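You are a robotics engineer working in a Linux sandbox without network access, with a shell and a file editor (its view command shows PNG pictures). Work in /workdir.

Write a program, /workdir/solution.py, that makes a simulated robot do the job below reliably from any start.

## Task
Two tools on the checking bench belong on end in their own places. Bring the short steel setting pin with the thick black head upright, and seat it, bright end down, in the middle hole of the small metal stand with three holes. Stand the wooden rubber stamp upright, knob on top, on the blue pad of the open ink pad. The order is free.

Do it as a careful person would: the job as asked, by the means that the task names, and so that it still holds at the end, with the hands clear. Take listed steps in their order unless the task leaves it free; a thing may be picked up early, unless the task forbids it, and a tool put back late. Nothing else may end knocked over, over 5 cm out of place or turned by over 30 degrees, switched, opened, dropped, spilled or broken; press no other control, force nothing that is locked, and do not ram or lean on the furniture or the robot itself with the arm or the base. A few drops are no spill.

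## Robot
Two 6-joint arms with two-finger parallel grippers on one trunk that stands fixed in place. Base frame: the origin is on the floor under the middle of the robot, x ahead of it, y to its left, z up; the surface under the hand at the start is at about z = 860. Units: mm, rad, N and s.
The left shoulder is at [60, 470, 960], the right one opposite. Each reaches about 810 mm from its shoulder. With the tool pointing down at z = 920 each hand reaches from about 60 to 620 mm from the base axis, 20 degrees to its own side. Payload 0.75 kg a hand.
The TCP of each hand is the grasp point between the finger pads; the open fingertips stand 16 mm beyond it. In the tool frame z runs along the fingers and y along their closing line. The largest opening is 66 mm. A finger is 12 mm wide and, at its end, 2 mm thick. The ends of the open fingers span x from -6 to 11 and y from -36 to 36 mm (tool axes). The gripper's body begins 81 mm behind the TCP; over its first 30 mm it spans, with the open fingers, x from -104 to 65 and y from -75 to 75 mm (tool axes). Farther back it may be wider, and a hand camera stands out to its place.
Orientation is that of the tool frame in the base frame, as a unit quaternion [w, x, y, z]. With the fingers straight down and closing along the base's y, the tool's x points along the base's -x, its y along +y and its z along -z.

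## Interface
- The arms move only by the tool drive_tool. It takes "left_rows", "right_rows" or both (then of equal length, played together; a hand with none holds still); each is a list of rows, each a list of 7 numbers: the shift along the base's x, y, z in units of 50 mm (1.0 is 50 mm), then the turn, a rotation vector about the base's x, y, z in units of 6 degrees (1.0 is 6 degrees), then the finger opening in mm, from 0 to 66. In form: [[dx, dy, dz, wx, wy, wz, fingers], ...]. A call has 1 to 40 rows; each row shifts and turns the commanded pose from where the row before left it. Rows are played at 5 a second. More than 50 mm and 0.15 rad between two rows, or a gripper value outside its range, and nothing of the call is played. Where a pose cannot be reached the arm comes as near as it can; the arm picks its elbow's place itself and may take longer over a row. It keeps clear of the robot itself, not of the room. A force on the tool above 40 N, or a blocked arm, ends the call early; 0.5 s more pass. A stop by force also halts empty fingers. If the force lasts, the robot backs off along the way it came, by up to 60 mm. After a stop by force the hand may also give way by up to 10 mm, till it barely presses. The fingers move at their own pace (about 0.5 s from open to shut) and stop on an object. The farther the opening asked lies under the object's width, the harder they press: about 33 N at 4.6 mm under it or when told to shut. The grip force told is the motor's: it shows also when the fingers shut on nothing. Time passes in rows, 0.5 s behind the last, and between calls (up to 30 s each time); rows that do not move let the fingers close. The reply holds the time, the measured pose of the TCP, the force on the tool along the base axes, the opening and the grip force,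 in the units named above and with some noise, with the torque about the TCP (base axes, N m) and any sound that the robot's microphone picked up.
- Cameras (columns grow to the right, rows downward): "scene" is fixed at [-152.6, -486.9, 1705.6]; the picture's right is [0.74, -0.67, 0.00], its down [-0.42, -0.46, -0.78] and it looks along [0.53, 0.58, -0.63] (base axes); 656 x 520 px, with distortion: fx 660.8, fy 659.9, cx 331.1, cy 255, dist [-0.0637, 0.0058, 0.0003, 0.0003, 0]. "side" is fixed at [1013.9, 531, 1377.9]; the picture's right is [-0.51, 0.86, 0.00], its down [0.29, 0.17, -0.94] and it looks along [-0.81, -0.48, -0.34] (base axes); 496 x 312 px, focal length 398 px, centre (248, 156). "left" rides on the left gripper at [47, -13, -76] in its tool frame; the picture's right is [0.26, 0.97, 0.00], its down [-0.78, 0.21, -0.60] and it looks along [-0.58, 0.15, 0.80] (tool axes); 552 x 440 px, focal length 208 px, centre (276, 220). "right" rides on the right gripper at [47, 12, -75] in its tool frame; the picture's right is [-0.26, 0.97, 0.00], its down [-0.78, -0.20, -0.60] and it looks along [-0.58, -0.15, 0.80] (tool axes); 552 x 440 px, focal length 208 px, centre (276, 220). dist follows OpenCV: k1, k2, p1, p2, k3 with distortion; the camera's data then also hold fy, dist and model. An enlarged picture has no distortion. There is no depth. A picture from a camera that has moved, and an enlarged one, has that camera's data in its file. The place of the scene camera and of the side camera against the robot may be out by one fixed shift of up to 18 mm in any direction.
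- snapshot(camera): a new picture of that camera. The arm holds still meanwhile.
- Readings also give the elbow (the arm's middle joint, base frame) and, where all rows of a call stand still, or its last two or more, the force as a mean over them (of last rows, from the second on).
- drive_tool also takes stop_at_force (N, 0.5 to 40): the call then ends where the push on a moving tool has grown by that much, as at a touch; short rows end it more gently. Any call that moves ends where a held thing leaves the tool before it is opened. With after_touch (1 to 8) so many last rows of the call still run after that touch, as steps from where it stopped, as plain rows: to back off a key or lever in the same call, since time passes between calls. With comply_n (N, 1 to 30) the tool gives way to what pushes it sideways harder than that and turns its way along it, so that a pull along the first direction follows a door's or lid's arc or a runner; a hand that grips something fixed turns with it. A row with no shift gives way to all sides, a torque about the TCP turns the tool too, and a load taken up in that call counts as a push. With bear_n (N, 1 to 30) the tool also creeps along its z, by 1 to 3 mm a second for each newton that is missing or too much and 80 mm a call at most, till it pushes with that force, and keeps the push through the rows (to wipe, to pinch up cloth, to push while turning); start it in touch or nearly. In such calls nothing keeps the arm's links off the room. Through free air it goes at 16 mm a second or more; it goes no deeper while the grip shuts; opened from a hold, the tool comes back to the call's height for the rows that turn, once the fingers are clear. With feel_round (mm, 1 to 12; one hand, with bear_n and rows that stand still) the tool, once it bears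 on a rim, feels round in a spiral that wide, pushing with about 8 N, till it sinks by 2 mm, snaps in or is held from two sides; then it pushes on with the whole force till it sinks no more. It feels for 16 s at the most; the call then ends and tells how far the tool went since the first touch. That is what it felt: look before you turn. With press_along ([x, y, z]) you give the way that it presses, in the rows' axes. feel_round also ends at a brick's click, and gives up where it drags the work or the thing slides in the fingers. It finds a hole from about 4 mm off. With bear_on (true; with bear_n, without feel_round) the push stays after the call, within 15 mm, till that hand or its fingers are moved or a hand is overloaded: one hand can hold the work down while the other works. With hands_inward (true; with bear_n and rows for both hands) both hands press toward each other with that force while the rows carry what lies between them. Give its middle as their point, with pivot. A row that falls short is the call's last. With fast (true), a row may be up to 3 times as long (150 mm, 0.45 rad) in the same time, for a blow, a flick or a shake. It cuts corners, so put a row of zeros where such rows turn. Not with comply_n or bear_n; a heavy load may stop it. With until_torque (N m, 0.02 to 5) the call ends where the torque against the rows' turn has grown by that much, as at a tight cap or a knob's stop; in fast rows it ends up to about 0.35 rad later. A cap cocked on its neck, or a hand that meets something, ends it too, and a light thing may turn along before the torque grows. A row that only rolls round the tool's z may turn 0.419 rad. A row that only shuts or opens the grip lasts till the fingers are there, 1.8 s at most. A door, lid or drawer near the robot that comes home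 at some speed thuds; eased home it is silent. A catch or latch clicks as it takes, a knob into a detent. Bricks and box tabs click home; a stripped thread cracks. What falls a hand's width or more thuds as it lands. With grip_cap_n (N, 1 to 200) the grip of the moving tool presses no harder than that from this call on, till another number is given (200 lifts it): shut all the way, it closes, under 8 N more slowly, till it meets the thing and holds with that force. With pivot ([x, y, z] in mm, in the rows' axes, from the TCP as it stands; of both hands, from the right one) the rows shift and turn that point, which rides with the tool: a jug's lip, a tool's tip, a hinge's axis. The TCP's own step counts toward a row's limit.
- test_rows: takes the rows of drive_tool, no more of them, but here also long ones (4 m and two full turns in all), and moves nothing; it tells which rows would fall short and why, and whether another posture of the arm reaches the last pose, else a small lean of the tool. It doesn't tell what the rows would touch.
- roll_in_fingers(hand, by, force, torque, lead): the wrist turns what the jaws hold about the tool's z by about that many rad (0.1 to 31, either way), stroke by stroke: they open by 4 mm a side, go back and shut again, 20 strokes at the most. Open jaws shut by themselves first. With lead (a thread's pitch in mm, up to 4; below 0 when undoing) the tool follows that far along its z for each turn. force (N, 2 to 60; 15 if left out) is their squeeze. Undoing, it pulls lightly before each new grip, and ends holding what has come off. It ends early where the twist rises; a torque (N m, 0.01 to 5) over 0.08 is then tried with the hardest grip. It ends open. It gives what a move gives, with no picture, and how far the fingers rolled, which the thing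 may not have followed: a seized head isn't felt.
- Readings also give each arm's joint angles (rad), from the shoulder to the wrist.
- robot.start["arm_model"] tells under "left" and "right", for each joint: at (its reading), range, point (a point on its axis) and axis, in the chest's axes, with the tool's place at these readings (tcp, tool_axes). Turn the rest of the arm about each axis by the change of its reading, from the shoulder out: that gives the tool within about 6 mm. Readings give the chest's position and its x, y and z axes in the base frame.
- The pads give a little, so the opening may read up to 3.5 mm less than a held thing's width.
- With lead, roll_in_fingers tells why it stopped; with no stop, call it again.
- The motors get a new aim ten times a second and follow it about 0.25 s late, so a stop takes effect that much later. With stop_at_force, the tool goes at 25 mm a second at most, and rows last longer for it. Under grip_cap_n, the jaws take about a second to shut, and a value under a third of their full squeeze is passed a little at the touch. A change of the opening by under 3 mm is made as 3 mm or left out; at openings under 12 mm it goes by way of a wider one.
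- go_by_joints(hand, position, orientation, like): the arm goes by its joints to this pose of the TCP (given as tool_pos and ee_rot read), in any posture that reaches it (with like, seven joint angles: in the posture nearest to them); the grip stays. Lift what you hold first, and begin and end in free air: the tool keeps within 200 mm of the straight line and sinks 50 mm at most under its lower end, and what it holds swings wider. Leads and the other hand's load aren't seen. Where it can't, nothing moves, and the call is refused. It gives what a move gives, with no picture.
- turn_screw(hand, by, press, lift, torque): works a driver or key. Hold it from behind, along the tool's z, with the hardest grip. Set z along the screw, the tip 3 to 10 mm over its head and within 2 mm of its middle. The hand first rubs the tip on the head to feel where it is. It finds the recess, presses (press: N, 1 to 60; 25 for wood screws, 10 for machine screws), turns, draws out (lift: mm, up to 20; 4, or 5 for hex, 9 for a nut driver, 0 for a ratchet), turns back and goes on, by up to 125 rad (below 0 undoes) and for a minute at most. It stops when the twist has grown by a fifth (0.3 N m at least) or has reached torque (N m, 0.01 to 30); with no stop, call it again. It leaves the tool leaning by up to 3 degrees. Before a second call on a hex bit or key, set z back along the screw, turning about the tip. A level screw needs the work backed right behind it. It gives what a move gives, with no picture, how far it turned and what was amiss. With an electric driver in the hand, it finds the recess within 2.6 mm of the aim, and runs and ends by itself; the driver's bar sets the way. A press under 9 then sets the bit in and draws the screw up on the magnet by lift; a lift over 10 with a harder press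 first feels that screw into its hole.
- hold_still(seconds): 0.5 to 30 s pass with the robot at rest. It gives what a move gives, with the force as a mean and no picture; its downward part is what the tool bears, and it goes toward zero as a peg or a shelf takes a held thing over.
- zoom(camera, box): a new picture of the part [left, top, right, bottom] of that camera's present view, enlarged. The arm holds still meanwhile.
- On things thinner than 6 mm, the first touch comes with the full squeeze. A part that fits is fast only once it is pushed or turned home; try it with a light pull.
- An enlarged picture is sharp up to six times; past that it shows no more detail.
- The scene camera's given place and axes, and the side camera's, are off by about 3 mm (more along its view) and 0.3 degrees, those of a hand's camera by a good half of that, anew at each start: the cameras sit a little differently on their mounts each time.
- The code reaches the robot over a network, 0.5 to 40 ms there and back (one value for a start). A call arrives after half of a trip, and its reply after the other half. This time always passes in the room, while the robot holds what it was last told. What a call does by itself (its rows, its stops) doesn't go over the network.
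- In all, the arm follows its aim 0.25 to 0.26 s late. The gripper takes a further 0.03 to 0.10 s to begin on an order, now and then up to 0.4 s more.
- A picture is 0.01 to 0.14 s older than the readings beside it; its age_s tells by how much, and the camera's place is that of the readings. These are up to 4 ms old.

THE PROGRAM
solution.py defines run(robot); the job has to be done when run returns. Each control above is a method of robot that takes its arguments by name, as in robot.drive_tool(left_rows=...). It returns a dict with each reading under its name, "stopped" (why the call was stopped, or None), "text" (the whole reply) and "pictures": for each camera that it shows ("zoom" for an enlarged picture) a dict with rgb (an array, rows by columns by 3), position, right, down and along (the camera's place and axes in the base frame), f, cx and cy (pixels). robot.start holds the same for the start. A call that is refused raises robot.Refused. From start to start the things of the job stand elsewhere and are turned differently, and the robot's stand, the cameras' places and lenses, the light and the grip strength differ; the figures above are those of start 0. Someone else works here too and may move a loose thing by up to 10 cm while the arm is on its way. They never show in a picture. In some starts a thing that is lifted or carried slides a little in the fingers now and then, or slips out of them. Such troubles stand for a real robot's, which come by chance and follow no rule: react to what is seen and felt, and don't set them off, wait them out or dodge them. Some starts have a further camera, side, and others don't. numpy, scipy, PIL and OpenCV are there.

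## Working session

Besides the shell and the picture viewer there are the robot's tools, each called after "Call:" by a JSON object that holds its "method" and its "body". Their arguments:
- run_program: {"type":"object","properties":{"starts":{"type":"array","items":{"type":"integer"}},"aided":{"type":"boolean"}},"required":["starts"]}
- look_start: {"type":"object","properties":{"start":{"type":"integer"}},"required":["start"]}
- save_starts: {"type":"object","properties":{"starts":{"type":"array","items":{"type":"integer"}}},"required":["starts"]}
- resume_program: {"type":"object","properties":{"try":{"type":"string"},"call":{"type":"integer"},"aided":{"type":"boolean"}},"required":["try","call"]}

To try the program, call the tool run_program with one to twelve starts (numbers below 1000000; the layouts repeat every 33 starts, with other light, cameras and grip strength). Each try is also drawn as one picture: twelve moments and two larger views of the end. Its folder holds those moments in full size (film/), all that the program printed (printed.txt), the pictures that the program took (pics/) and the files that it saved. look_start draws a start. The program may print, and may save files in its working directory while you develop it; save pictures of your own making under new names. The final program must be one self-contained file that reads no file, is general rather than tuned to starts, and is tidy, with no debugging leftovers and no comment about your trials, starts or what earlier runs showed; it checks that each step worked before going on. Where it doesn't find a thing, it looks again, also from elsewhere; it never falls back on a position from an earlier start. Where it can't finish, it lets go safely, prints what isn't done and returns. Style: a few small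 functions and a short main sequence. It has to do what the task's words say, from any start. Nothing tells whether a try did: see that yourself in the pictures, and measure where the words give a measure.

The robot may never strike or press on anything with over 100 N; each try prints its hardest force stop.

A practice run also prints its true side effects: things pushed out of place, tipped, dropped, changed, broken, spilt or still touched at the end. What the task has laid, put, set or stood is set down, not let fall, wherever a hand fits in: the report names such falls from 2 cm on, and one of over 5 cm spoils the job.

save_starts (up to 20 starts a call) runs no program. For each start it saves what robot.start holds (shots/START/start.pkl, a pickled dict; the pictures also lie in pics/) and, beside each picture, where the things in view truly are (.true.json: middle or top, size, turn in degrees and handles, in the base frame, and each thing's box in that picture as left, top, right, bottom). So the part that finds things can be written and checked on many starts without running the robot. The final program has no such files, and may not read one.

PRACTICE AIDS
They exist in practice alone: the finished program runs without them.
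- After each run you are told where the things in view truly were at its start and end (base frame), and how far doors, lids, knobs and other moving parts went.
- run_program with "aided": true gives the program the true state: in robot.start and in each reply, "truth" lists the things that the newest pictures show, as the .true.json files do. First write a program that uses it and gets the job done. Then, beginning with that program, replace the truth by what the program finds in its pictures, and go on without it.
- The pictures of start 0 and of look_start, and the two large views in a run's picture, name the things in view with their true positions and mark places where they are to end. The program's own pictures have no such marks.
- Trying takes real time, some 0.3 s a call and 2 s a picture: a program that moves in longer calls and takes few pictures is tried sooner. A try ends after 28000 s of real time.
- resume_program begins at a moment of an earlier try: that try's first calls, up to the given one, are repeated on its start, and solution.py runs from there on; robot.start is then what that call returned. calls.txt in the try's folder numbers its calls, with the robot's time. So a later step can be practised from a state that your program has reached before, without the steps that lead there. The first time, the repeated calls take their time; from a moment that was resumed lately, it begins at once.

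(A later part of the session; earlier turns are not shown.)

```bash
cd /workdir && cat src/vision.py
```

```text
# ---------------------------------------------------------------- pictures

def camera_pose(pic):
    return pose(np.array([pic['right'], pic['down'], pic['along']], float).T, pic['position'])


def project(pic, points):
    d = apply(inv(camera_pose(pic)), points)
    xy = d[..., :2] / np.maximum(d[..., 2:], 1e-3)
    k1, k2 = pic.get('dist', (0, 0))[:2]
    r2 = np.minimum((xy ** 2).sum(-1, keepdims=True), 2)
    return xy * (1 + k1 * r2 + k2 * r2 ** 2) * (pic['f'], pic.get('fy', pic['f'])) + (pic['cx'], pic['cy'])


def hidden(pic, points):
    """Which points lie behind one of the picture's screens: the fingers, the rails or another thing."""
    out = np.zeros(len(points), bool)
    for parts, place, beyond in pic['screens']:
        eye, local = apply(inv(place), pic['position']), apply(inv(place), points)
        for part in parts:
            out |= part.hides(eye, local, beyond)
    return out


def blur(image, sigma):
    return cv2.GaussianBlur(image, (0, 0), float(sigma))


def shades(pic, grid):
    """The picture sampled at a grid of places: its shades by name, and where the grid is in view."""
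    uv = (project(pic, grid) - .5).astype(np.float32)
    inside = ((uv > 1) & (uv < np.array(pic['rgb'].shape[1::-1]) - 2)).all(-1)
    stride = np.median(norm(np.diff(uv, axis=0), axis=-1)[inside[1:]]) if inside[1:].any() else 1
    rgb = pic['rgb'].astype(np.float32) + 1
    cast = np.median(rgb[::4, ::4] / rgb[::4, ::4].mean(-1, keepdims=True), axis=(0, 1))
    rgb = cv2.remap(blur(rgb / cast, np.clip(.45 * stride, .3, 4)), uv, None, cv2.INTER_LINEAR, borderMode=cv2.BORDER_REPLICATE)
    red, green, blue = np.log(rgb + 20).transpose(2, 0, 1)
    return {'grey': rgb.mean(-1) + 15, 'wood': np.maximum(red - blue, 0), 'blue': np.maximum(blue - red, 0)}, inside


def top_view(pic, height):
    """The bench from above in cells of 2 mm: rows run along x, columns along y."""
    x, y = np.meshgrid(np.arange(210, 660, 2.), np.arange(-520, 560, 2.), indexing='ij')
    grid = np.dstack([x, y, np.full_like(x, height)])
    shade, inside = shades(pic, grid)
    inside[inside] = ~hidden(pic, grid[inside])
    return grid, shade, inside


def rail_edge(pic):
    """The x at which the bright rail begins, or None."""
    grid, shade, inside = top_view(pic, (RAIL_LOW + RAIL_TOP) / 2)
    level = np.log(cv2.blur(shade['grey'], (1, 3)))
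    both = inside[3:] & inside[:-3] & (abs(grid[3:, :, 1]) < 350) & (grid[3:, :, 0] > 400)
    rise = np.array([np.median(row[seen]) if seen.sum() > 60 else 0 for row, seen in zip(level[3:] - level[:-3], both)])
    strong = np.flatnonzero(rise > .1)
    return grid[strong[0] + rise[strong[0]:strong[0] + 6].argmax(), 0, 0] + 3 if len(strong) else None


def spots(pic, thing, rail, count):
    """The places in front of the rail that look most like the thing."""
    grid, shade, inside = top_view(pic, thing.centre(thing.resting(thing.rests[-1], X))[2])
    if thing.shade == 'any':
        slope = np.array(np.gradient(np.log(blur(shade['grey'], 1))))
        a, b = slope / (norm(slope, axis=0) + .03)
        aa, ab, bb = blur(a * a, 5), blur(a * b, 5), blur(b * b, 5)
        cue = blur(aa + bb - np.hypot(aa - bb, 2 * ab), 14)  # edges that run in all directions
    elif thing.shade == 'dark':
        cue = blur(cv2.morphologyEx(np.log(shade['grey']), cv2.MORPH_BLACKHAT, np.ones((1, 29))), 4)
    else:
        cue = blur(shade[thing.shade], thing.radius / 8)
    cue = cue * inside * (grid[..., 0] < rail + 40)
    peaks = (cue == cv2.dilate(cue, np.ones((31, 31)))) & (cue > .25 * cue.max())
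    return grid[peaks][np.argsort(-cue[peaks])[:count]]


class View:
    """The picture round a place, as a camera aimed at that place would see it at so many pixels to the mm."""

    FAINT = {'dark': .025, 'any': .02, 'wood': .05, 'blue': .05}  # the slope at which an edge counts half

    def __init__(self, pic, centre, radius, scale):
        self.pic, self.eye = pic, np.array(pic['position'], float)
        along = unit(centre - self.eye)
        down = unit(np.cross(along, pic['right']))
        self.axes = np.stack([np.cross(down, along), down, along], 1)
        self.scale, self.f, self.c = scale, scale * norm(centre - self.eye), int(radius * scale)
        u, v = np.meshgrid(*[np.arange(-self.c, self.c + 1.)] * 2)
        self.shade, self.inside = shades(pic, self.eye + np.dstack([u, v, np.full_like(u, self.f)]) @ self.axes.T)
        self.slopes = {name: np.dstack(np.gradient(blur(image, .8))[::-1]) * self.inside[..., None] for name, image in self.shade.items()}
        self.slopes['dark'] = self.slopes['any'] = -self.slopes['grey'] / blur(self.shade['grey'], 3)[..., None]
        self.maps = {}

    def project(self, points):
        d = (points - self.eye) @ self.axes
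        return d[..., :2] / np.maximum(d[..., 2:], 1) * self.f + self.c

    def outline(self, thing, T, step):
        """Points on the thing's outline with their outward normals and looks, and which of them are in sight."""
        eye, pieces = apply(inv(T), self.eye), []
        for part in [part for part in thing.parts if part.look]:
            uv = self.project(apply(T, part.points))
            ring = cv2.convexHull(uv.astype(np.float32), returnPoints=False).ravel()
            ring = np.append(ring, ring[0])
            sides = np.diff(uv[ring], axis=0)
            run = np.append(0, np.cumsum(norm(sides, axis=1)))
            share, i = np.modf(np.interp(np.arange(step / 2, run[-1], step), run, np.arange(len(ring))))
            i = i.astype(int)
            points = part.points[ring[i]] + share[:, None] * (part.points[ring[i + 1]] - part.points[ring[i]])
            own = ~np.any([other.hides(eye, points, part.look == 'wood') for other in thing.parts if other is not part], 0)
            pieces.append((points[own], unit(sides[i[own], ::-1] * (1, -1)), np.full(own.sum(), part.look)))
        points, normals, looks = map(np.concatenate, zip(*pieces))
        points = apply(T, points)
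        u, v = np.clip(self.project(points), 0, 2 * self.c).round().astype(int).T
        return points, normals, looks, self.inside[v, u] & ~hidden(self.pic, points)

    def coverage(self, thing, T):
        """The share of the thing's colour in this view that lies within its outline."""
        if thing.shade not in self.shade:
            return 1
        coloured = (self.shade[thing.shade] > .25) & self.inside
        covered = np.zeros(coloured.shape, np.uint8)
        for part in [part for part in thing.parts if part.look]:
            cv2.fillConvexPoly(covered, cv2.convexHull(self.project(apply(T, part.points)).clip(-1e4, 1e4).round().astype(np.int32)), 1)
        return covered[coloured].sum() / (coloured.sum() + 1)

    def strength(self, look, slope, normal):
        """From 0 to 1, how well a slope of the shade marks an edge with this outward normal."""
        across = -(slope * normal).sum(-1)
        beside = slope[..., 0] * normal[..., 1] - slope[..., 1] * normal[..., 0]
        return np.maximum((abs(across) if look == 'any' else across) - 1.5 * abs(beside), 0) / self.FAINT[look]

    def match(self, thing, T, span):
        """The score and the pose of the best shift of the thing across the view, by up to span pixels."""
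        points, normals, looks, seen = self.outline(thing, T, 3)
        u, v = np.clip(self.project(points), 0, 2 * self.c).round().astype(int).T
        heading = np.round(np.arctan2(normals[:, 1], normals[:, 0]) / (2 * np.pi) * 24).astype(int) % 24
        score = np.zeros((2 * span + 1,) * 2)
        for look in set(looks):
            if look not in self.maps:
                maps = [self.strength(look, self.slopes[look], R[:2, 0]).astype(np.float32) for R in round_of(15)]
                maps = np.array([blur(cv2.dilate(m / (m + 1), np.ones((3, 3))), 1) for m in maps])
                self.maps[look] = sliding_window_view(np.pad(maps, ((0, 0), (span, span), (span, span))), score.shape, (1, 2))
            pick = seen & (looks == look)
            score += self.maps[look][heading[pick], v[pick], u[pick]].sum(0) / (.75 * seen.sum() + .25 * len(seen))
        dv, du = np.subtract(np.unravel_index(score.argmax(), score.shape), span)
        return score.max(), shift(self.axes @ (du, dv, 0) / self.scale) @ T

    def edges(self, uv, normals, looks, reach):
        """For each point: how far out along its normal the best edge within reach lies, and its merit."""
        s = np.arange(-reach, reach + .1, .5)
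        at = (uv[:, None] + s[:, None] * normals[:, None]).astype(np.float32)
        power = np.zeros(at.shape[:2])
        for look in set(looks):
            pick = looks == look
            power[pick] = self.strength(look, cv2.remap(self.slopes[look], at[pick], None, cv2.INTER_CUBIC), normals[pick, None])
        before, here, after = power[:, :-2], power[:, 1:-1], power[:, 2:]
        merit = here / (here + 1) * ((here > before) & (here >= after))
        best = np.arange(len(uv)), (merit * np.exp(-(s[1:-1] / reach) ** 2)).argmax(1)
        fine = .25 * (before - after)[best] / np.minimum((before - 2 * here + after)[best], -1e-9)
        return s[best[1] + 1] + np.clip(fine, -.5, .5), merit[best]

    def fit(self, thing, T, guess, firmness):
        """Draws the outline onto the edges, held to the guess by a 6 x 6 weight. Gives the quality and the pose."""
        for reach in (12, 9, 7, 5, 4, 3, 3):
            points, normals, looks, seen = self.outline(thing, T, 3)
            if seen.mean() < .2 or seen.sum() < 20:
                return 0, T
            points, normals, centre = points[seen], normals[seen], thing.centre(T)
            uv = self.project(points)
            offset, merit = self.edges(uv, normals, looks[seen], reach)
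            J = np.stack([((self.project(points + .01 * axis) - uv) * normals).sum(1) * 100 for axis in (X, Y, Z)], 1)
            J = np.hstack([J, np.cross(points - centre, J)])
            pull = firmness @ np.append(thing.centre(guess) - centre, turn_between(T, guess))
            step = np.zeros(6)
            for width in reach / np.array([2, 3, 4, 4]):
                weight = .15 * merit / (1 + ((J @ step - offset) / width) ** 2) ** 2 / width ** 2
                step = np.linalg.solve(J.T @ (J * weight[:, None]) + firmness, J.T @ (weight * offset) + pull)
            T = shift(step[:3]) @ turn(step[3:], centre) @ T
        support = (merit * np.exp(-((J @ step - offset) / 1.5) ** 2)).sum() / (.75 * seen.sum() + .25 * len(seen))
        return support * self.coverage(thing, T), T


def firmness(mm, degrees, frame=np.eye(4)):
    """The weight of a guess that is good to so many mm and degrees, along and about the frame's axes."""
    R = np.kron(np.eye(2), frame[:3, :3])
    return R @ np.diag(np.append(np.ones(3) * mm, np.ones(3) * degrees * DEG) ** -2) @ R.T


def locate(pic, thing, guesses, span, firm):
    """The quality and the pose of the best fit near any of the guesses, up to span mm across the view."""
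    centre = np.mean([thing.centre(T) for T in guesses], 0)
    coarse, fine = (View(pic, centre, 1.15 * thing.radius + span, scale) for scale in (1, 2.5))
    ranked = sorted(((*coarse.match(thing, T, span), T) for T in guesses), key=lambda entry: -entry[0])
    return max((fine.fit(thing, T, guess, firm) for _, T, guess in ranked[:6]), key=lambda fit: fit[0])
```

```bash
cd /workdir && cat src/arm.py src/cell.py
```

```text
# ---------------------------------------------------------------- arms

SHOULDERS = {'left': np.array([60, 470, 960.]), 'right': np.array([60, -470, 960.])}
UPPER_ARM, FOREARM, HAND = np.array([59.5, 0, 300]), 300., 199.8
LOWEST = np.array([-2.3, -1.2, .5, -2.95, .25, -2.95])   # joint angles that plans keep within
HIGHEST = np.array([2.3, 1.18, 2.6, 2.95, 2.1, 2.95])
COMFORT = np.array([.5, .4, .4, .5, .4, .4])             # and how far from these they had better stay
BACKLASH = np.array([1.5, 17, 4, 2, 3, 2]) / 1000        # how far a joint trails its command, either way
OPEN = 28                                                # how much wider than a thing the fingers open


def strain(q):
    """The cost of a posture: nought if it is comfortable, infinite beyond the limits."""
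    room = np.minimum(q - LOWEST, HIGHEST - q)
    return np.where((room > 0).all(-1), (np.maximum(1 - room / COMFORT, 0) ** 2).sum(-1), np.inf)


class Arm:
    """One arm, steered by its joint angles so that their friction can be allowed for."""

    def __init__(self, robot, side):
        self.robot, self.side, self.shoulder = robot, side, SHOULDERS[side]
        self.read(robot.start)
        self.mount = inv(self.pose) @ camera_pose(robot.start['pictures'][side])
        self.command, self.lag, self.opening = self.q, np.zeros(6), 66
        self.load = None  # the thing in the fingers and its pose in the tool frame

    def forward(self, q):
        upper = turn(Z * q[0]) @ turn(Y * q[1])
        fore = upper @ turn(Y * q[2])
        tool = fore @ turn(Z * q[3]) @ turn(Y * q[4]) @ turn(Z * q[5])
        return pose(tool, self.shoulder + apply(upper, UPPER_ARM) + FOREARM * fore[:3, 2] + HAND * tool[:3, 2])

    def joints(self, T):
        """The joint angles for a tool pose, or for an array of them."""
        x, y, z = np.moveaxis(T[..., :3, 3] - HAND * T[..., :3, 2] - self.shoulder, -1, 0)
        span, upper, lean = np.sqrt(x * x + y * y + z * z), norm(UPPER_ARM), np.arctan2(np.hypot(x, y), z)
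        rise, sink = (np.arccos(np.clip((a * a + span * span - b * b) / (2 * a * span), -1, 1)) for a, b in ((upper, FOREARM), (FOREARM, upper)))
        swing, shoulder, pitch = np.arctan2(y, x), lean - rise - np.arctan2(UPPER_ARM[0], UPPER_ARM[2]), lean + sink
        fore = Rotation.from_euler('ZY', np.stack([swing, pitch], -1).reshape(-1, 2)).as_matrix().reshape(T[..., :3, :3].shape)
        W = np.swapaxes(fore, -1, -2) @ T[..., :3, :3]
        return np.stack([swing, shoulder, pitch - shoulder, np.arctan2(W[..., 1, 2], W[..., 0, 2]),
                         np.arccos(np.clip(W[..., 2, 2], -1, 1)), np.arctan2(W[..., 2, 1], -W[..., 2, 0])], -1)

    def read(self, reply):
        R = Rotation.from_quat(np.roll(reply[self.side + '_ee_rot'], -1)).as_matrix()
        self.pose, self.gap = pose(R, reply[self.side + '_tool_pos']), reply[self.side + '_finger_gap']
        self.q = self.joints(self.pose)

    def play(self, commands, **options):
        """Plays a list of commanded joint angles."""
        poses = [self.forward(q) for q in [self.command, *commands]]
        rows = [[*map(float, (B[:3, 3] - A[:3, 3]) / 50), *map(float, turn_between(A, B) / (6 * DEG)), self.opening]
                for A, B in zip(poses, poses[1:])]
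        before = self.q - self.command
        for first in range(0, len(rows), 40):
            reply = self.robot.drive_tool(**{self.side + '_rows': rows[first:first + 40]}, **options)
            self.read(reply)
            self.command = commands[:first + 40][-1]
            if reply['stopped'] or abs(self.q - self.command).max() > .2:
                self.command = self.q
                raise Trouble(f'the {self.side} arm stopped short ({reply["stopped"] or "it did not follow"})')
        self.lag = np.clip(self.lag + self.q - self.command - before, -BACKLASH, BACKLASH)

    def follow(self, path, pace=1., boost=0.):
        """Goes through these joint angles, taking up the backlash wherever a joint turns back."""
        here, command, lag, commands = self.q, self.command, self.lag, []
        for q in path:
            change = q - here
            slack = (lag + np.sign(change) * (BACKLASH + boost)) * np.clip(abs(change) / .002, 0, 1)
            count = int(np.ceil(max(abs(change).sum() / .12, abs(change[:3]).sum() / .05, .01) / pace))
            commands += [command + slack + change * i / count for i in range(count + 1)]
            here, command, lag = q, commands[-1], lag - slack
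        self.play(commands)

    def move(self, T, within=np.inf, pace=.5):
        """A short move, repeated a few times while the tool is not within so many mm of the pose."""
        q, boost = self.joints(T), 0
        if (q < LOWEST - .12).any() or (q > HIGHEST + .06).any() or abs(q - self.q).max() > 1.2:
            raise Trouble(f'the {self.side} arm cannot reach on from here')
        for _ in range(4):
            start = self.q
            self.follow([q], pace, boost)
            if norm(self.pose[:3, 3] - T[:3, 3]) < within:
                break
            boost = BACKLASH / 4 * (abs(self.q - start) < abs(q - start) / 2)

    def grip(self, opening):
        self.opening = float(opening)
        self.play([self.command] * 3)


# ---------------------------------------------------------------- the work cell

GOOD_FIT = .25              # the least quality of a fit that is believed
GRIP = np.array([4, 0, 7.])  # where a thing is held, in the tool frame


def tool_pose(place, heading, lean):
    """A tool at this place that leans away from straight down toward the heading, with its camera behind."""
    return shift(place) @ turn(Z * heading) @ turn(Y * (np.pi - lean))


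class Cell:
    """The arms, the cameras and what is known of the bench."""

    def __init__(self, robot):
        self.robot = robot
        self.arms = {side: Arm(robot, side) for side in SHOULDERS}
        self.rail = None  # the x of the rail's front edge

    # ---- looking

    def picture(self, camera, places=None, radius=0):
        """A new picture, enlarged round the places if any are given; None if they are out of view."""
        lens, arm = self.robot.start['pictures'][camera], self.arms.get(camera)
        if places is None:
            pic = self.robot.snapshot(camera=camera)['pictures'][camera]
        else:
            T = arm.pose @ arm.mount if arm else camera_pose(lens)
            lens = {**lens, 'right': T[:3, 0], 'down': T[:3, 1], 'along': T[:3, 2], 'position': T[:3, 3]}
            size = np.array(lens['rgb'].shape[1::-1])
            uv = project(lens, [place + radius * way for place in places for way in [*T[:3, :3].T, *-T[:3, :3].T]]).clip(0, size)
            if np.ptp(uv, axis=0).min() < 10:
                return None
            half = size * np.clip((np.ptp(uv, axis=0) / size).max(), 1 / 6, 1) / 2
            centre = np.clip((uv.min(0) + uv.max(0)) / 2, half, size - half)
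            pic = self.robot.zoom(camera=camera, box=[int(v) for v in (*(centre - half), *(centre + half))])['pictures']['zoom']
        return {**pic, 'screens': [(fingers(arm.gap), camera_pose(pic) @ inv(arm.mount), True)] if arm else []}

    def screened(self, pic, others=()):
        """The picture, knowing that the rails and these other things may hide something."""
        more = [(rails(self.rail), np.eye(4), False)] + [(other.parts, other.pose, False) for other in others]
        return {**pic, 'screens': pic['screens'] + more}

    def search(self, camera, wanted, near=None):
        """Looks over the bench (or round one place) for things lying anyhow. Gives those that it did not find."""
        pic = self.picture(camera)
        if self.rail is None or camera in self.arms:
            self.rail = rail_edge(pic) or self.rail
        if self.rail is None:
            return wanted
        return [thing for thing in wanted if not any(
            self.examine(camera, thing, spot) for spot in spots(pic, thing, self.rail, 4) if near is None or norm((spot - near)[:2]) < 160)]

    def examine(self, camera, thing, spot):
        pic = self.picture(camera, [spot], 1.15 * thing.radius + 25)
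        guesses = [thing.resting(R, spot) for R in thing.rests]
        quality, T = locate(self.screened(pic), thing, guesses, 30, firmness(15, 10 if thing.hold is not None else 3))
        if quality < GOOD_FIT:
            return False
        ray = thing.centre(T) - pic['position']
        thing.pose = T if camera in self.arms else shift(-ray * thing.height(T) / ray[2]) @ T
        return True

    def find(self, wanted):
        """Finds things with the fixed cameras, and failing that with the hands' cameras from several places."""
        for camera in ('scene', 'side'):
            if wanted and camera in self.robot.start['pictures']:
                wanted = self.search(camera, wanted)
        for y in (-150, 150, -350, 350, 0) if wanted else ():
            arm = self.arms['left' if y > 0 else 'right']
            self.look_at(arm, np.array([430, y, BENCH + 100]))
            wanted = self.search(arm.side, wanted)
            if not wanted:
                return
        if wanted:
            raise Trouble('cannot see the ' + ' or the '.join(thing.name for thing in wanted))

    def inspect(self, thing):
        """Finds out how a thing lies with a close look from above, searching the bench if it has gone."""
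        for _ in range(2):
            if thing.pose is None:
                self.find([thing])
            place = thing.centre()
            arm = min(self.arms.values(), key=lambda arm: norm(arm.shoulder - place))
            self.look_at(arm, place)
            if not self.search(arm.side, [thing], place):
                return
            thing.pose = None
        raise Trouble(f'the {thing.name} is not where it seemed to be')

    def track(self, arm, thing, span, degrees=4, pic=None, others=()):
        """Updates the pose of a thing near the hand, and tells whether it was seen there."""
        pic = pic or self.picture(arm.side, [thing.centre()], thing.radius + span)
        if pic is None:
            return False
        ray = unit(thing.centre() - pic['position'])
        guesses = [shift(ray * depth * span) @ thing.pose for depth in (0, -.4, .4)]
        quality, T = locate(self.screened(pic, others), thing, guesses, span, firmness(span / 2, degrees))
        if quality > GOOD_FIT:
            thing.pose = T
        return quality > GOOD_FIT

    def track_load(self, arm, pic=None, others=()):
        """Updates how the held thing sits in the fingers, where it may have slid or swung."""
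        thing, held = arm.load
        if abs(arm.gap - thing.width) > 8:
            raise Trouble(f'the {thing.name} has left the fingers')
        pic = pic or self.picture(arm.side, [thing.centre(arm.pose @ held)], thing.radius + 15)
        tool = camera_pose(pic) @ inv(arm.mount)
        guesses = [tool @ turn(Y * swing * DEG, GRIP) @ held for swing in (0, -10, 10, -20, 20)]
        quality, T = locate({**pic, 'screens': pic['screens'] + [(other.parts, other.pose, False) for other in others]},
                            thing, guesses, 12, firmness((5, 2, 5), (3, 8, 3), tool))
        if quality > GOOD_FIT:
            arm.load, thing.pose = (thing, inv(tool) @ T), T
        return quality > GOOD_FIT

    # ---- moving

    def clearance(self, T, gap, load=None, skip=None):
        """How near the hand in this pose, and its load, come to the bench, the rails and the other things."""
        moving = [(part, T) for part in fingers(gap) + BODY] + ([(load[0].hull, T @ load[1])] if load else [])
        things = [thing for thing in THINGS if thing.pose is not None and thing is not skip and not (load and thing is load[0])]
        fixed = [(thing.hull, thing.pose) for thing in things]
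        marks = [apply(place, part.points) for part, place in fixed]
        if self.rail:
            fixed += [(part, np.eye(4)) for part in rails(self.rail)]
            marks += [[(self.rail + x, T[1, 3] + y, z) for y in range(-200, 200, 10)] for x, z in ((0, RAIL_TOP), (128, BENCH + 104))]
        corners = np.vstack([apply(place, part.points) for part, place in moving])
        gaps = [part.distance(apply(inv(place), corners)).min() for part, place in fixed]
        gaps += [part.distance(apply(inv(place), np.vstack(marks))).min() for part, place in moving if marks]
        return min([corners[:, 2].min() - BENCH] + gaps)

    def crowding(self, T, gap, load=None, skip=None):
        """The cost of how little room the hand has in this pose and on its way there."""
        room = min(self.clearance(T @ shift(-Z * back), gap, load, skip) for back in (0, 30))
        return max(1 - room / 8, 0) ** 2 if room > -6 else np.inf

    def cheapest(self, arm, poses, costs, skip=None):
        """Which of these tool poses costs least, counting the arm's strain and the room that it has."""
        costs = costs + strain(arm.joints(poses))
        best = [(costs[i] + self.crowding(poses[i], arm.gap, None, skip), i) for i in np.argsort(costs)[:25]]
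        if not np.isfinite(min(best)[0]):
            raise Trouble(f'the {arm.side} arm has no way to get there')
        return min(best)[1]

    def travel(self, arm, T):
        """Goes to a pose on as low a way as is clear; the other arm makes room first."""
        for other in self.arms.values():
            if other is not arm:
                self.park(other)
        self.swing(arm, arm.joints(T))

    def swing(self, arm, q):
        for lift in (0, .04, .08, .14, .22, .32):
            start, end = arm.q - lift * np.eye(6)[1], q - lift * np.eye(6)[1]
            room = [self.clearance(arm.forward(start + share * (end - start)), arm.gap, arm.load) for share in np.linspace(0, 1, 16)]
            if min(room) > (20 if lift else min(20, room[0] - 1, room[-1] - 1)):
                break
        arm.follow([start, end, q] if lift else [q])

    def park(self, arm):
        q = arm.joints(tool_pose((280, arm.shoulder[1], BENCH + 290), 0, 0))
        if abs(arm.q - q).max() > .2:
            self.swing(arm, q)

    def look_at(self, arm, place, like=None):
        """Brings the hand to where its camera sees the place well, turned like the given pose if it can."""
        ways = [(heading, lean) for heading in range(0, 360, 15) for lean in (0, 10, 20, 30, 40)]
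        poses = np.array([tool_pose(place, heading * DEG, lean * DEG) @ shift((-10, 0, -140)) for heading, lean in ways])
        like = tool_pose(place, 0, 10 * DEG) if like is None else like
        costs = np.array([norm(turn_between(like, T)) for T in poses])
        self.travel(arm, poses[self.cheapest(arm, poses, costs)])
```

```bash
cd /workdir && cat src/jobs.py src/dev.py; cat dv.py sheet.py t11.py t10.py
```

```text
# ---------------------------------------------------------------- planning

def grasps(thing):
    """Tool poses in the thing's frame, with the camera on the side of its foot; their slants; their costs."""
    ways = [(heading, slant) for heading in range(0, 360, 15) for slant in (0, 15, 30, 40, 48, 55, 62, 70, 80, 90, 105, 120)]
    poses = np.array([tool_pose(thing.hold, heading * DEG, slant * DEG) @ shift(-GRIP) for heading, slant in ways])
    level = abs((thing.pose @ poses)[:, 2, 1])  # the fingers should close on a level line
    slants = np.array(ways)[:, 1]
    return poses, slants, slants / 100 + (level / .3) ** 2


def hole_places():
    """The poses of the seated pin in the stand's frame, and their costs."""
    return shift(Z * HOLE_BOTTOM) @ round_of(15), np.zeros(24)


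def pad_places(rail):
    """For each way round, the stamp's pose in the pad's frame that is furthest from the rim and the rail, and its cost."""
    offsets = np.array([(x, y, PAD_TOP) for x in range(-40, 41) for y in range(-20, 21)])
    places, costs = [], []
    for R in round_of(10):
        to_rim = (np.array(PAD_SIZE) / 2 - abs(offsets[:, :2]) - abs(R[:2, :2]) @ RUBBER_SIZE / 2).min(1)
        to_rail = rail - apply(PAD.pose, offsets)[:, 0] - abs((PAD.pose @ R)[0, :2]) @ BLOCK_SIZE / 2
        margin = np.minimum(to_rim, to_rail) - .05 * norm(offsets[:, :2], axis=1)
        places.append(shift(offsets[margin.argmax()]) @ R)
        costs.append(max(1 - margin.max() / 16, 0) ** 2 * 2)
    return np.array(places), np.where(np.array(costs) < min(costs) + .8, costs, np.inf)


def places_for(cell, thing):
    """What the thing goes on, with its possible poses there and their costs."""
    return (STAND, *hole_places()) if thing is PIN else (PAD, *pad_places(cell.rail))


def spare_places(cell, thing):
    """Poses on free parts of the bench from which the thing can be taken with a better grasp, and their costs."""
    others = [other for other in THINGS if other is not thing and other.pose is not None]
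    ways = [(R @ turn(Y * -90 * DEG) @ turn(Z * 90 * DEG), 2.) for R in round_of(30)[[0, 1, -1]]]
    ways += [(R, 0.) for R in round_of(30)] if thing is STAMP else []
    free = [xy for xy in np.array([(cell.rail - x, y) for x in (110, 160) for y in range(-300, 301, 50)])
            if all(norm(other.centre()[:2] - xy) > other.radius + 85 for other in others)]
    free = sorted(free, key=lambda xy: norm(xy - thing.centre()[:2]))[:6]
    return np.array([thing.resting(R, xy) for xy in free for R, _ in ways]), np.array([cost for _ in free for _, cost in ways])


def plan(cell, thing, goals, goal_costs, slants):
    """The arm, the grasp and the goal pose with which the thing is moved most easily, or None."""
    poses, slant, costs = grasps(thing)
    costs = np.where((slants[0] <= slant) & (slant <= slants[1]), costs, np.inf)
    options = []
    for arm in cell.arms.values():
        taking = costs + np.maximum(*(strain(arm.joints(thing.pose @ poses @ shift(-Z * back))) for back in (0, 45)))
        for i in np.flatnonzero(taking < taking.min() + 3):
            cost = taking[i] + cell.crowding(thing.pose @ poses[i], thing.width + OPEN, None, thing)
            putting = goal_costs + strain(arm.joints(goals @ poses[i]))
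            options += [(cost + putting[k], arm, poses[i], goals[k]) for k in np.argsort(putting)[:3]]
    options = sorted((option for option in options if option[0] < 8), key=lambda option: option[0])[:30]
    costs = [cost + cell.crowding(goal @ grasp, thing.width + OPEN, None, thing) for cost, _, grasp, goal in options]
    return options[np.argmin(costs)][1:] if options and min(costs) < 8 else None


# ---------------------------------------------------------------- handling

def pick(cell, arm, thing, grasp):
    """Closes in on the thing under the hand's camera, grips it and lifts it clear."""
    arm.grip(thing.width + OPEN)
    cell.travel(arm, thing.pose @ grasp @ shift(-Z * 50))
    for back, span in ((25, 25), (0, 15), (0, 10), (0, 10), (0, 10)):
        expected = thing.pose
        if not cell.track(arm, thing, span) or norm(turn_between(expected, thing.pose)) > 20 * DEG:
            raise Trouble(f'the {thing.name} is no longer where it was')
        goal = thing.pose @ grasp @ shift(-Z * back)
        if back == 0 and norm(goal[:3, 3] - arm.pose[:3, 3]) < 2.5:
            break
        arm.move(goal, within=3 if back else 1.5)
    held = inv(arm.pose) @ thing.pose
    arm.grip(0)
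    arm.load = thing, shift(-Y * apply(held, thing.hold)[1]) @ held
    if abs(arm.gap - thing.width) > 5:
        raise Trouble(f'the fingers missed the {thing.name}')
    points = apply(thing.pose, thing.points)
    away = -X * np.clip(points[:, 0].max() + 25 - cell.rail, 0, 70)
    if (points[points[:, 2] < RAIL_LOW, 0] > cell.rail - 12).any():
        arm.move(shift(away + 4 * Z) @ arm.pose)
        away = 0
    arm.move(shift(away + 35 * Z) @ arm.pose)
    if not cell.track_load(arm):
        print(f'the {thing.name} does not show well in the fingers')


def release(arm):
    """Opens the fingers and draws them back along their length."""
    if arm.load:
        arm.grip(arm.load[0].width + OPEN)
        arm.load = None
    arm.move(shift(10 * Z) @ arm.pose @ shift(-Z * 55))


def hover(cell, arm, target, place, height, span):
    """Brings the load to a height over its place, looks, and gives where its foot is from that place."""
    thing, held = arm.load
    arm.move(target.pose @ shift(Z * height) @ place @ inv(held), within=1.5)
    return sight(cell, arm, target, place, span)


def sight(cell, arm, target, place, span):
    thing, held = arm.load
    pic = cell.picture(arm.side, [thing.centre(arm.pose @ held), target.centre()], 60)
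    thing.pose = arm.pose @ held
    seen = cell.track(arm, target, span, 1.5, pic, [thing])
    seen &= cell.track_load(arm, pic, [target])
    return (inv(target.pose) @ thing.pose)[:3, 3] - place[:3, 3], seen


def bring_over(cell, arm):
    """Carries the load to above its place, with a look at that on the way. Gives the target and the place."""
    thing = arm.load[0]

    def best_place():
        target, places, costs = places_for(cell, thing)
        poses = target.pose @ places @ inv(arm.load[1])
        if thing is PIN:
            costs = costs + .5 * (poses[:, :3, 0] @ target.pose[:3, 0]) ** 2 + .5 * (poses[:, :3, 2] @ target.pose[:3, 0]) ** 2
        i = cell.cheapest(arm, poses, costs, thing)
        return target, places[i], poses[i]

    target, place, goal = best_place()
    cell.look_at(arm, target.centre(), goal)
    cell.track_load(arm)
    if not cell.track(arm, target, 35, others=[thing]):
        cell.find([target])
        raise Trouble(f'the {target.name} was not where expected')
    target, place, goal = best_place()
    cell.travel(arm, shift(Z * (45 if thing is PIN else 25)) @ goal)
    return target, place


def insert_pin(cell, arm):
    stand, place = bring_over(cell, arm)
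    depth = HOLE_TOP - HOLE_BOTTOM
    hover(cell, arm, stand, place, depth + 12, 12)
    for _ in range(6):
        offset, seen = hover(cell, arm, stand, place, depth + 5, 6)
        if not seen or norm(offset[:2]) > 1.2:
            continue
        offset, seen = hover_down(cell, arm, stand, place, depth - 8)
        if offset[2] < depth - 4:
            break
    else:
        raise Trouble('the pin does not go into the hole')
    hover_down(cell, arm, stand, place, -3)


def hover_down(cell, arm, target, place, height):
    arm.move(target.pose @ shift(Z * height) @ place @ inv(arm.load[1]), pace=.15)
    return sight(cell, arm, target, place, 6)


def set_stamp(cell, arm):
    pad, place = bring_over(cell, arm)
    hover(cell, arm, pad, place, 14, 8)
    hover(cell, arm, pad, place, 7, 6)
    hover_down(cell, arm, pad, place, -5)


def in_place(thing):
    """Whether the thing stands where it belongs, going by the latest poses."""
    if thing is PIN:
        T = inv(STAND.pose) @ PIN.pose
        return T[2, 2] > np.cos(10 * DEG) and norm(T[:2, 3]) < 6 and T[2, 3] < HOLE_BOTTOM + 6
    T = inv(PAD.pose) @ STAMP.pose
    rubber = apply(T, slab((*RUBBER_SIZE, 0)))
    return T[2, 2] > np.cos(10 * DEG) and (abs(rubber[:, :2]) < np.array(PAD_SIZE) / 2 + 3).all()


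def do_job(cell, thing):
    cell.inspect(thing)
    target, places, costs = places_for(cell, thing)
    arm, grasp, _ = plan(cell, thing, target.pose @ places, costs, (50, 62) if thing is PIN else (0, 80))
    pick(cell, arm, thing, grasp)
    (insert_pin if thing is PIN else set_stamp)(cell, arm)
    release(arm)
    cell.track(arm, target, 15, others=[thing])
    cell.track(arm, thing, 15, others=[target])
    return in_place(thing)


def run(robot):
    cell = Cell(robot)
    cell.find(THINGS)
    for thing in (PIN, STAMP):
        print(thing.name, do_job(cell, thing))
    for arm in cell.arms.values():
        cell.park(arm)

# ================================================================ development wrapper
import pickle, traceback, time as _time
np.set_printoptions(suppress=True, precision=1, linewidth=200)
_LOG, _FITS, _TRUTH, _NOW = open('log.txt', 'w'), [], {}, [0, 0]
def _say(*a):
    print(f'[{_NOW[1]:3d} {_NOW[0]:5.1f}]', *a, file=_LOG, flush=True)
_print = print
def print(*a, **k):
    if 'file' not in k: _say('PRINT', *a)
    _print(*a, **k)
class _Spy:
    def __init__(s, robot): s.r = robot; s.start = robot.start; s.Refused = robot.Refused
    def __getattr__(s, name):
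        f = getattr(s.r, name)
        def call(**k):
            r = f(**k); _NOW[1] += 1; _NOW[0] = r.get('t', _NOW[0])
            for t in r.get('truth') or []:
                if not (t['name'] == 'ink pad' and 'top' not in t): _TRUTH[t['name']] = t
            if r.get('stopped'): _say('STOPPED', r['stopped'], '|', r['text'][:400])
            s.last = r
            return r
        return call
_locate = locate
def locate(pic, thing, guesses, span, firm):
    t0 = _time.time(); q, T = _locate(pic, thing, guesses, span, firm)
    who = traceback.extract_stack(limit=2)[0].name
    t = _TRUTH.get(thing.name); d = ''
    if t: d = f"true {t.get('centre', t.get('top'))} tilt {t.get('tilt')} yaw {t.get('yaw')}"
    _say(f'  fit#{len(_FITS)} {who} {thing.name[-5:]} q={q:.2f} c={thing.centre(T)} tilt {np.arccos(np.clip(T[2,2],-1,1))/DEG:.0f} moved {thing.centre(T)-thing.centre(guesses[0])} {norm(turn_between(guesses[0],T))/DEG:.0f}deg', d)
    p = {k: v for k, v in pic.items() if k not in ('rgb', 'screens')}
    _FITS.append(dict(pic=p, png=cv2.imencode('.png', pic['rgb'])[1], screens=[([x.points for x in a], b, c) for a, b, c in pic['screens']],
                      thing=thing.name, guesses=np.array(guesses), span=span, firm=firm, q=q, T=T, who=who, truth=dict(_TRUTH), call=_NOW[1]))
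    return q, T
def _wrap(cls, name, report):
    f = getattr(cls, name) if cls else globals()[name]
    def g(*a, **k):
        r = f(*a, **k); _say(report(r, *a, **k)); return r
    setattr(cls, name, g) if cls else globals().__setitem__(name, g)
_wrap(Arm, 'move', lambda r, s, T, *a, **k: f'move {s.side} to {T[:3,3]} err {s.pose[:3,3]-T[:3,3]} {norm(turn_between(T,s.pose))/DEG:.1f}deg F {np.array(s.robot.last[s.side+"_force"])} gap {s.gap}')
_wrap(Arm, 'grip', lambda r, s, o, **k: f'grip {s.side} {o} -> {s.gap}')
_wrap(Cell, 'swing', lambda r, c, s, q: f'swing {s.side} to {s.forward(q)[:3,3]} z {(100*s.forward(q)[:3,2]).round()} q {q} err {s.pose[:3,3]-s.forward(q)[:3,3]} rail {c.rail}')
_wrap(None, 'sight', lambda r, *a, **k: f'SIGHT {r}')
_run = run
def run(robot):
    try:
        _run(_Spy(robot))
    except Exception:
        _say(traceback.format_exc()); _print(traceback.format_exc()[-600:])
    finally:
        pickle.dump(_FITS, open('fits.pkl', 'wb'))
import pickle,json,os,sys,time
src=''.join(open(f'/workdir/src/{n}.py').read() for n in os.environ.get('PARTS','geo shapes vision').split())
exec(src)
from tile import tile
np.set_printoptions(suppress=True,precision=2,linewidth=160)
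S=sorted(int(d) for d in os.listdir('/workdir/shots'))
def start(s): return pickle.load(open(f'/workdir/shots/{s}/start.pkl','rb'))
def truth(s):
    out={}
    for c in ('scene','side','left','right'):
        f=f'/workdir/shots/{s}/pics/000_{c}.true.json'
        if os.path.exists(f):
            for t in json.load(open(f))['things']:
                if t['name']=='ink pad' and 'top' not in t: out['padbox']=t
                else: out[t['name']]=t
    if 'pin stand' not in out: out['pin stand']={'centre':list(np.array(out['setting pin']['centre'])+(-54,-151,8)),'yaw':-90}
    return out
def tcentre(t): return np.array(t.get('centre',t.get('top')))
def overlay(pic,thing,T,text='',r=None,size=330):
    c=thing.centre(T); r=r or thing.radius*1.35
    v=View(pic,c,r,size/2/r)
    u,w=np.meshgrid(*[np.arange(-v.c,v.c+1.)]*2)
    uv=(project(pic,v.eye+np.dstack([u,w,np.full_like(u,v.f)])@v.axes.T)-.5).astype(np.float32)
    im=cv2.remap(np.ascontiguousarray(pic['rgb'][...,::-1]),uv,None,cv2.INTER_LINEAR)
    im=(255*(im/255.)**.75).astype(np.uint8)
    P,n,l,seen=v.outline(thing,T,5)
    for (a,b),s in zip(v.project(P),seen):
        if abs(a)+abs(b)<5000: cv2.circle(im,(int(a*16),int(b*16)),12,(0,0,255) if s else (255,128,0),-1,cv2.LINE_AA,4)
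    cv2.putText(im,text,(3,14),0,.45,(0,255,255),1)
    return im
from dv import *
NAMED={t.name:t for t in THINGS}
def fits(run):
    F=pickle.load(open(f'/workdir/runs/{run}/fits.pkl','rb'))
    for f in F:
        f['pic']['rgb']=cv2.imdecode(f['png'],1); f['pic']['screens']=[([Part(x) for x in a],b,c) for a,b,c in f['screens']]; f['thing']=NAMED[f['thing']]
    return F
if __name__=='__main__':
    F=fits(sys.argv[1]); sel=eval(sys.argv[2]) if len(sys.argv)>2 else range(len(F))
    sel=[i for i in sel if i<len(F)]
    cols=8 if len(sel)>20 else 5 if len(sel)>8 else 4
    tile([overlay(F[i]['pic'],F[i]['thing'],F[i]['T'],f"{i} {F[i]['who']} {F[i]['q']:.2f}",size=1600//cols) for i in sel],'v/a.jpg',cols)
from sheet import *
F=fits(sys.argv[1])
for i,f in enumerate(F):
    if f['who'] in('track_load','track') and f['thing'].hold is not None and f['pic']['screens']:
        tool=f['pic']['screens'][0][1]; H=inv(tool)@f['T']
        print(i,f['who'],f['thing'].name,round(f['q'],2),'hold',apply(H,f['thing'].hold),'axis',H[:3,2],'x',H[:3,0])
import os; os.environ['PARTS']='geo shapes vision arm cell jobs'
from dv import *
class Rb: pass
def truepose(tr):
    c=np.array(tr['setting pin']['centre']); PIN.pose=PIN.resting(turn(Z*-90*DEG)@turn(X*90*DEG),c)
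    t=tr['rubber stamp']; R=turn(Z*t['yaw']*DEG)@turn(X*-t['tilt']*DEG); STAMP.pose=shift(np.array(t['centre'])-STAMP.centre(R))@R
    STAND.pose=STAND.resting(turn(Z*90*DEG),np.array(tr['pin stand']['centre']))
    PAD.pose=PAD.resting(turn(Z*tr['ink pad']['yaw']*DEG),np.array(tr['ink pad']['top']))
def desc(arm,T):
    z=T[:3,2]; q=arm.joints(T)
    return f'hd {np.arctan2(z[1],z[0])/DEG:4.0f} lean {np.arccos(-z[2])/DEG:3.0f} q{q[1:].round(1)} s{strain(q):.1f}'
if __name__=='__main__':
  for s in S:
    rb=Rb(); rb.start=start(s); tr=truth(s); cell=Cell(rb); truepose(tr); cell.rail=tr['pin stand']['centre'][0]+83
    for th in (PIN,STAMP):
        if th is PIN and s not in (0,3,8,16,11): continue
        t0=time.time()
        target,places,costs=places_for(cell,th)
        r=plan(cell,th,target.pose@places,costs,(50,62) if th is PIN else (0,80))
        if r is None: print(s,th.name,'NO PLAN'); continue
        arm,g,goal=r; rel=inv(target.pose)@goal
        print(f'{s:2d}',th.name[-3:],arm.side[0],f'b{np.arccos(-g[2,2])/DEG:.0f}',desc(arm,th.pose@g),f'c{cell.clearance(th.pose@g,th.width+OPEN,None,th):.0f} |',desc(arm,goal@g),f'c{cell.clearance(goal@g,th.width+OPEN,None,th):.0f}',rel[:2,3].round(),f'{np.arctan(rel[1,0]/rel[0,0])/DEG:.0f} {time.time()-t0:.1f}s')
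```

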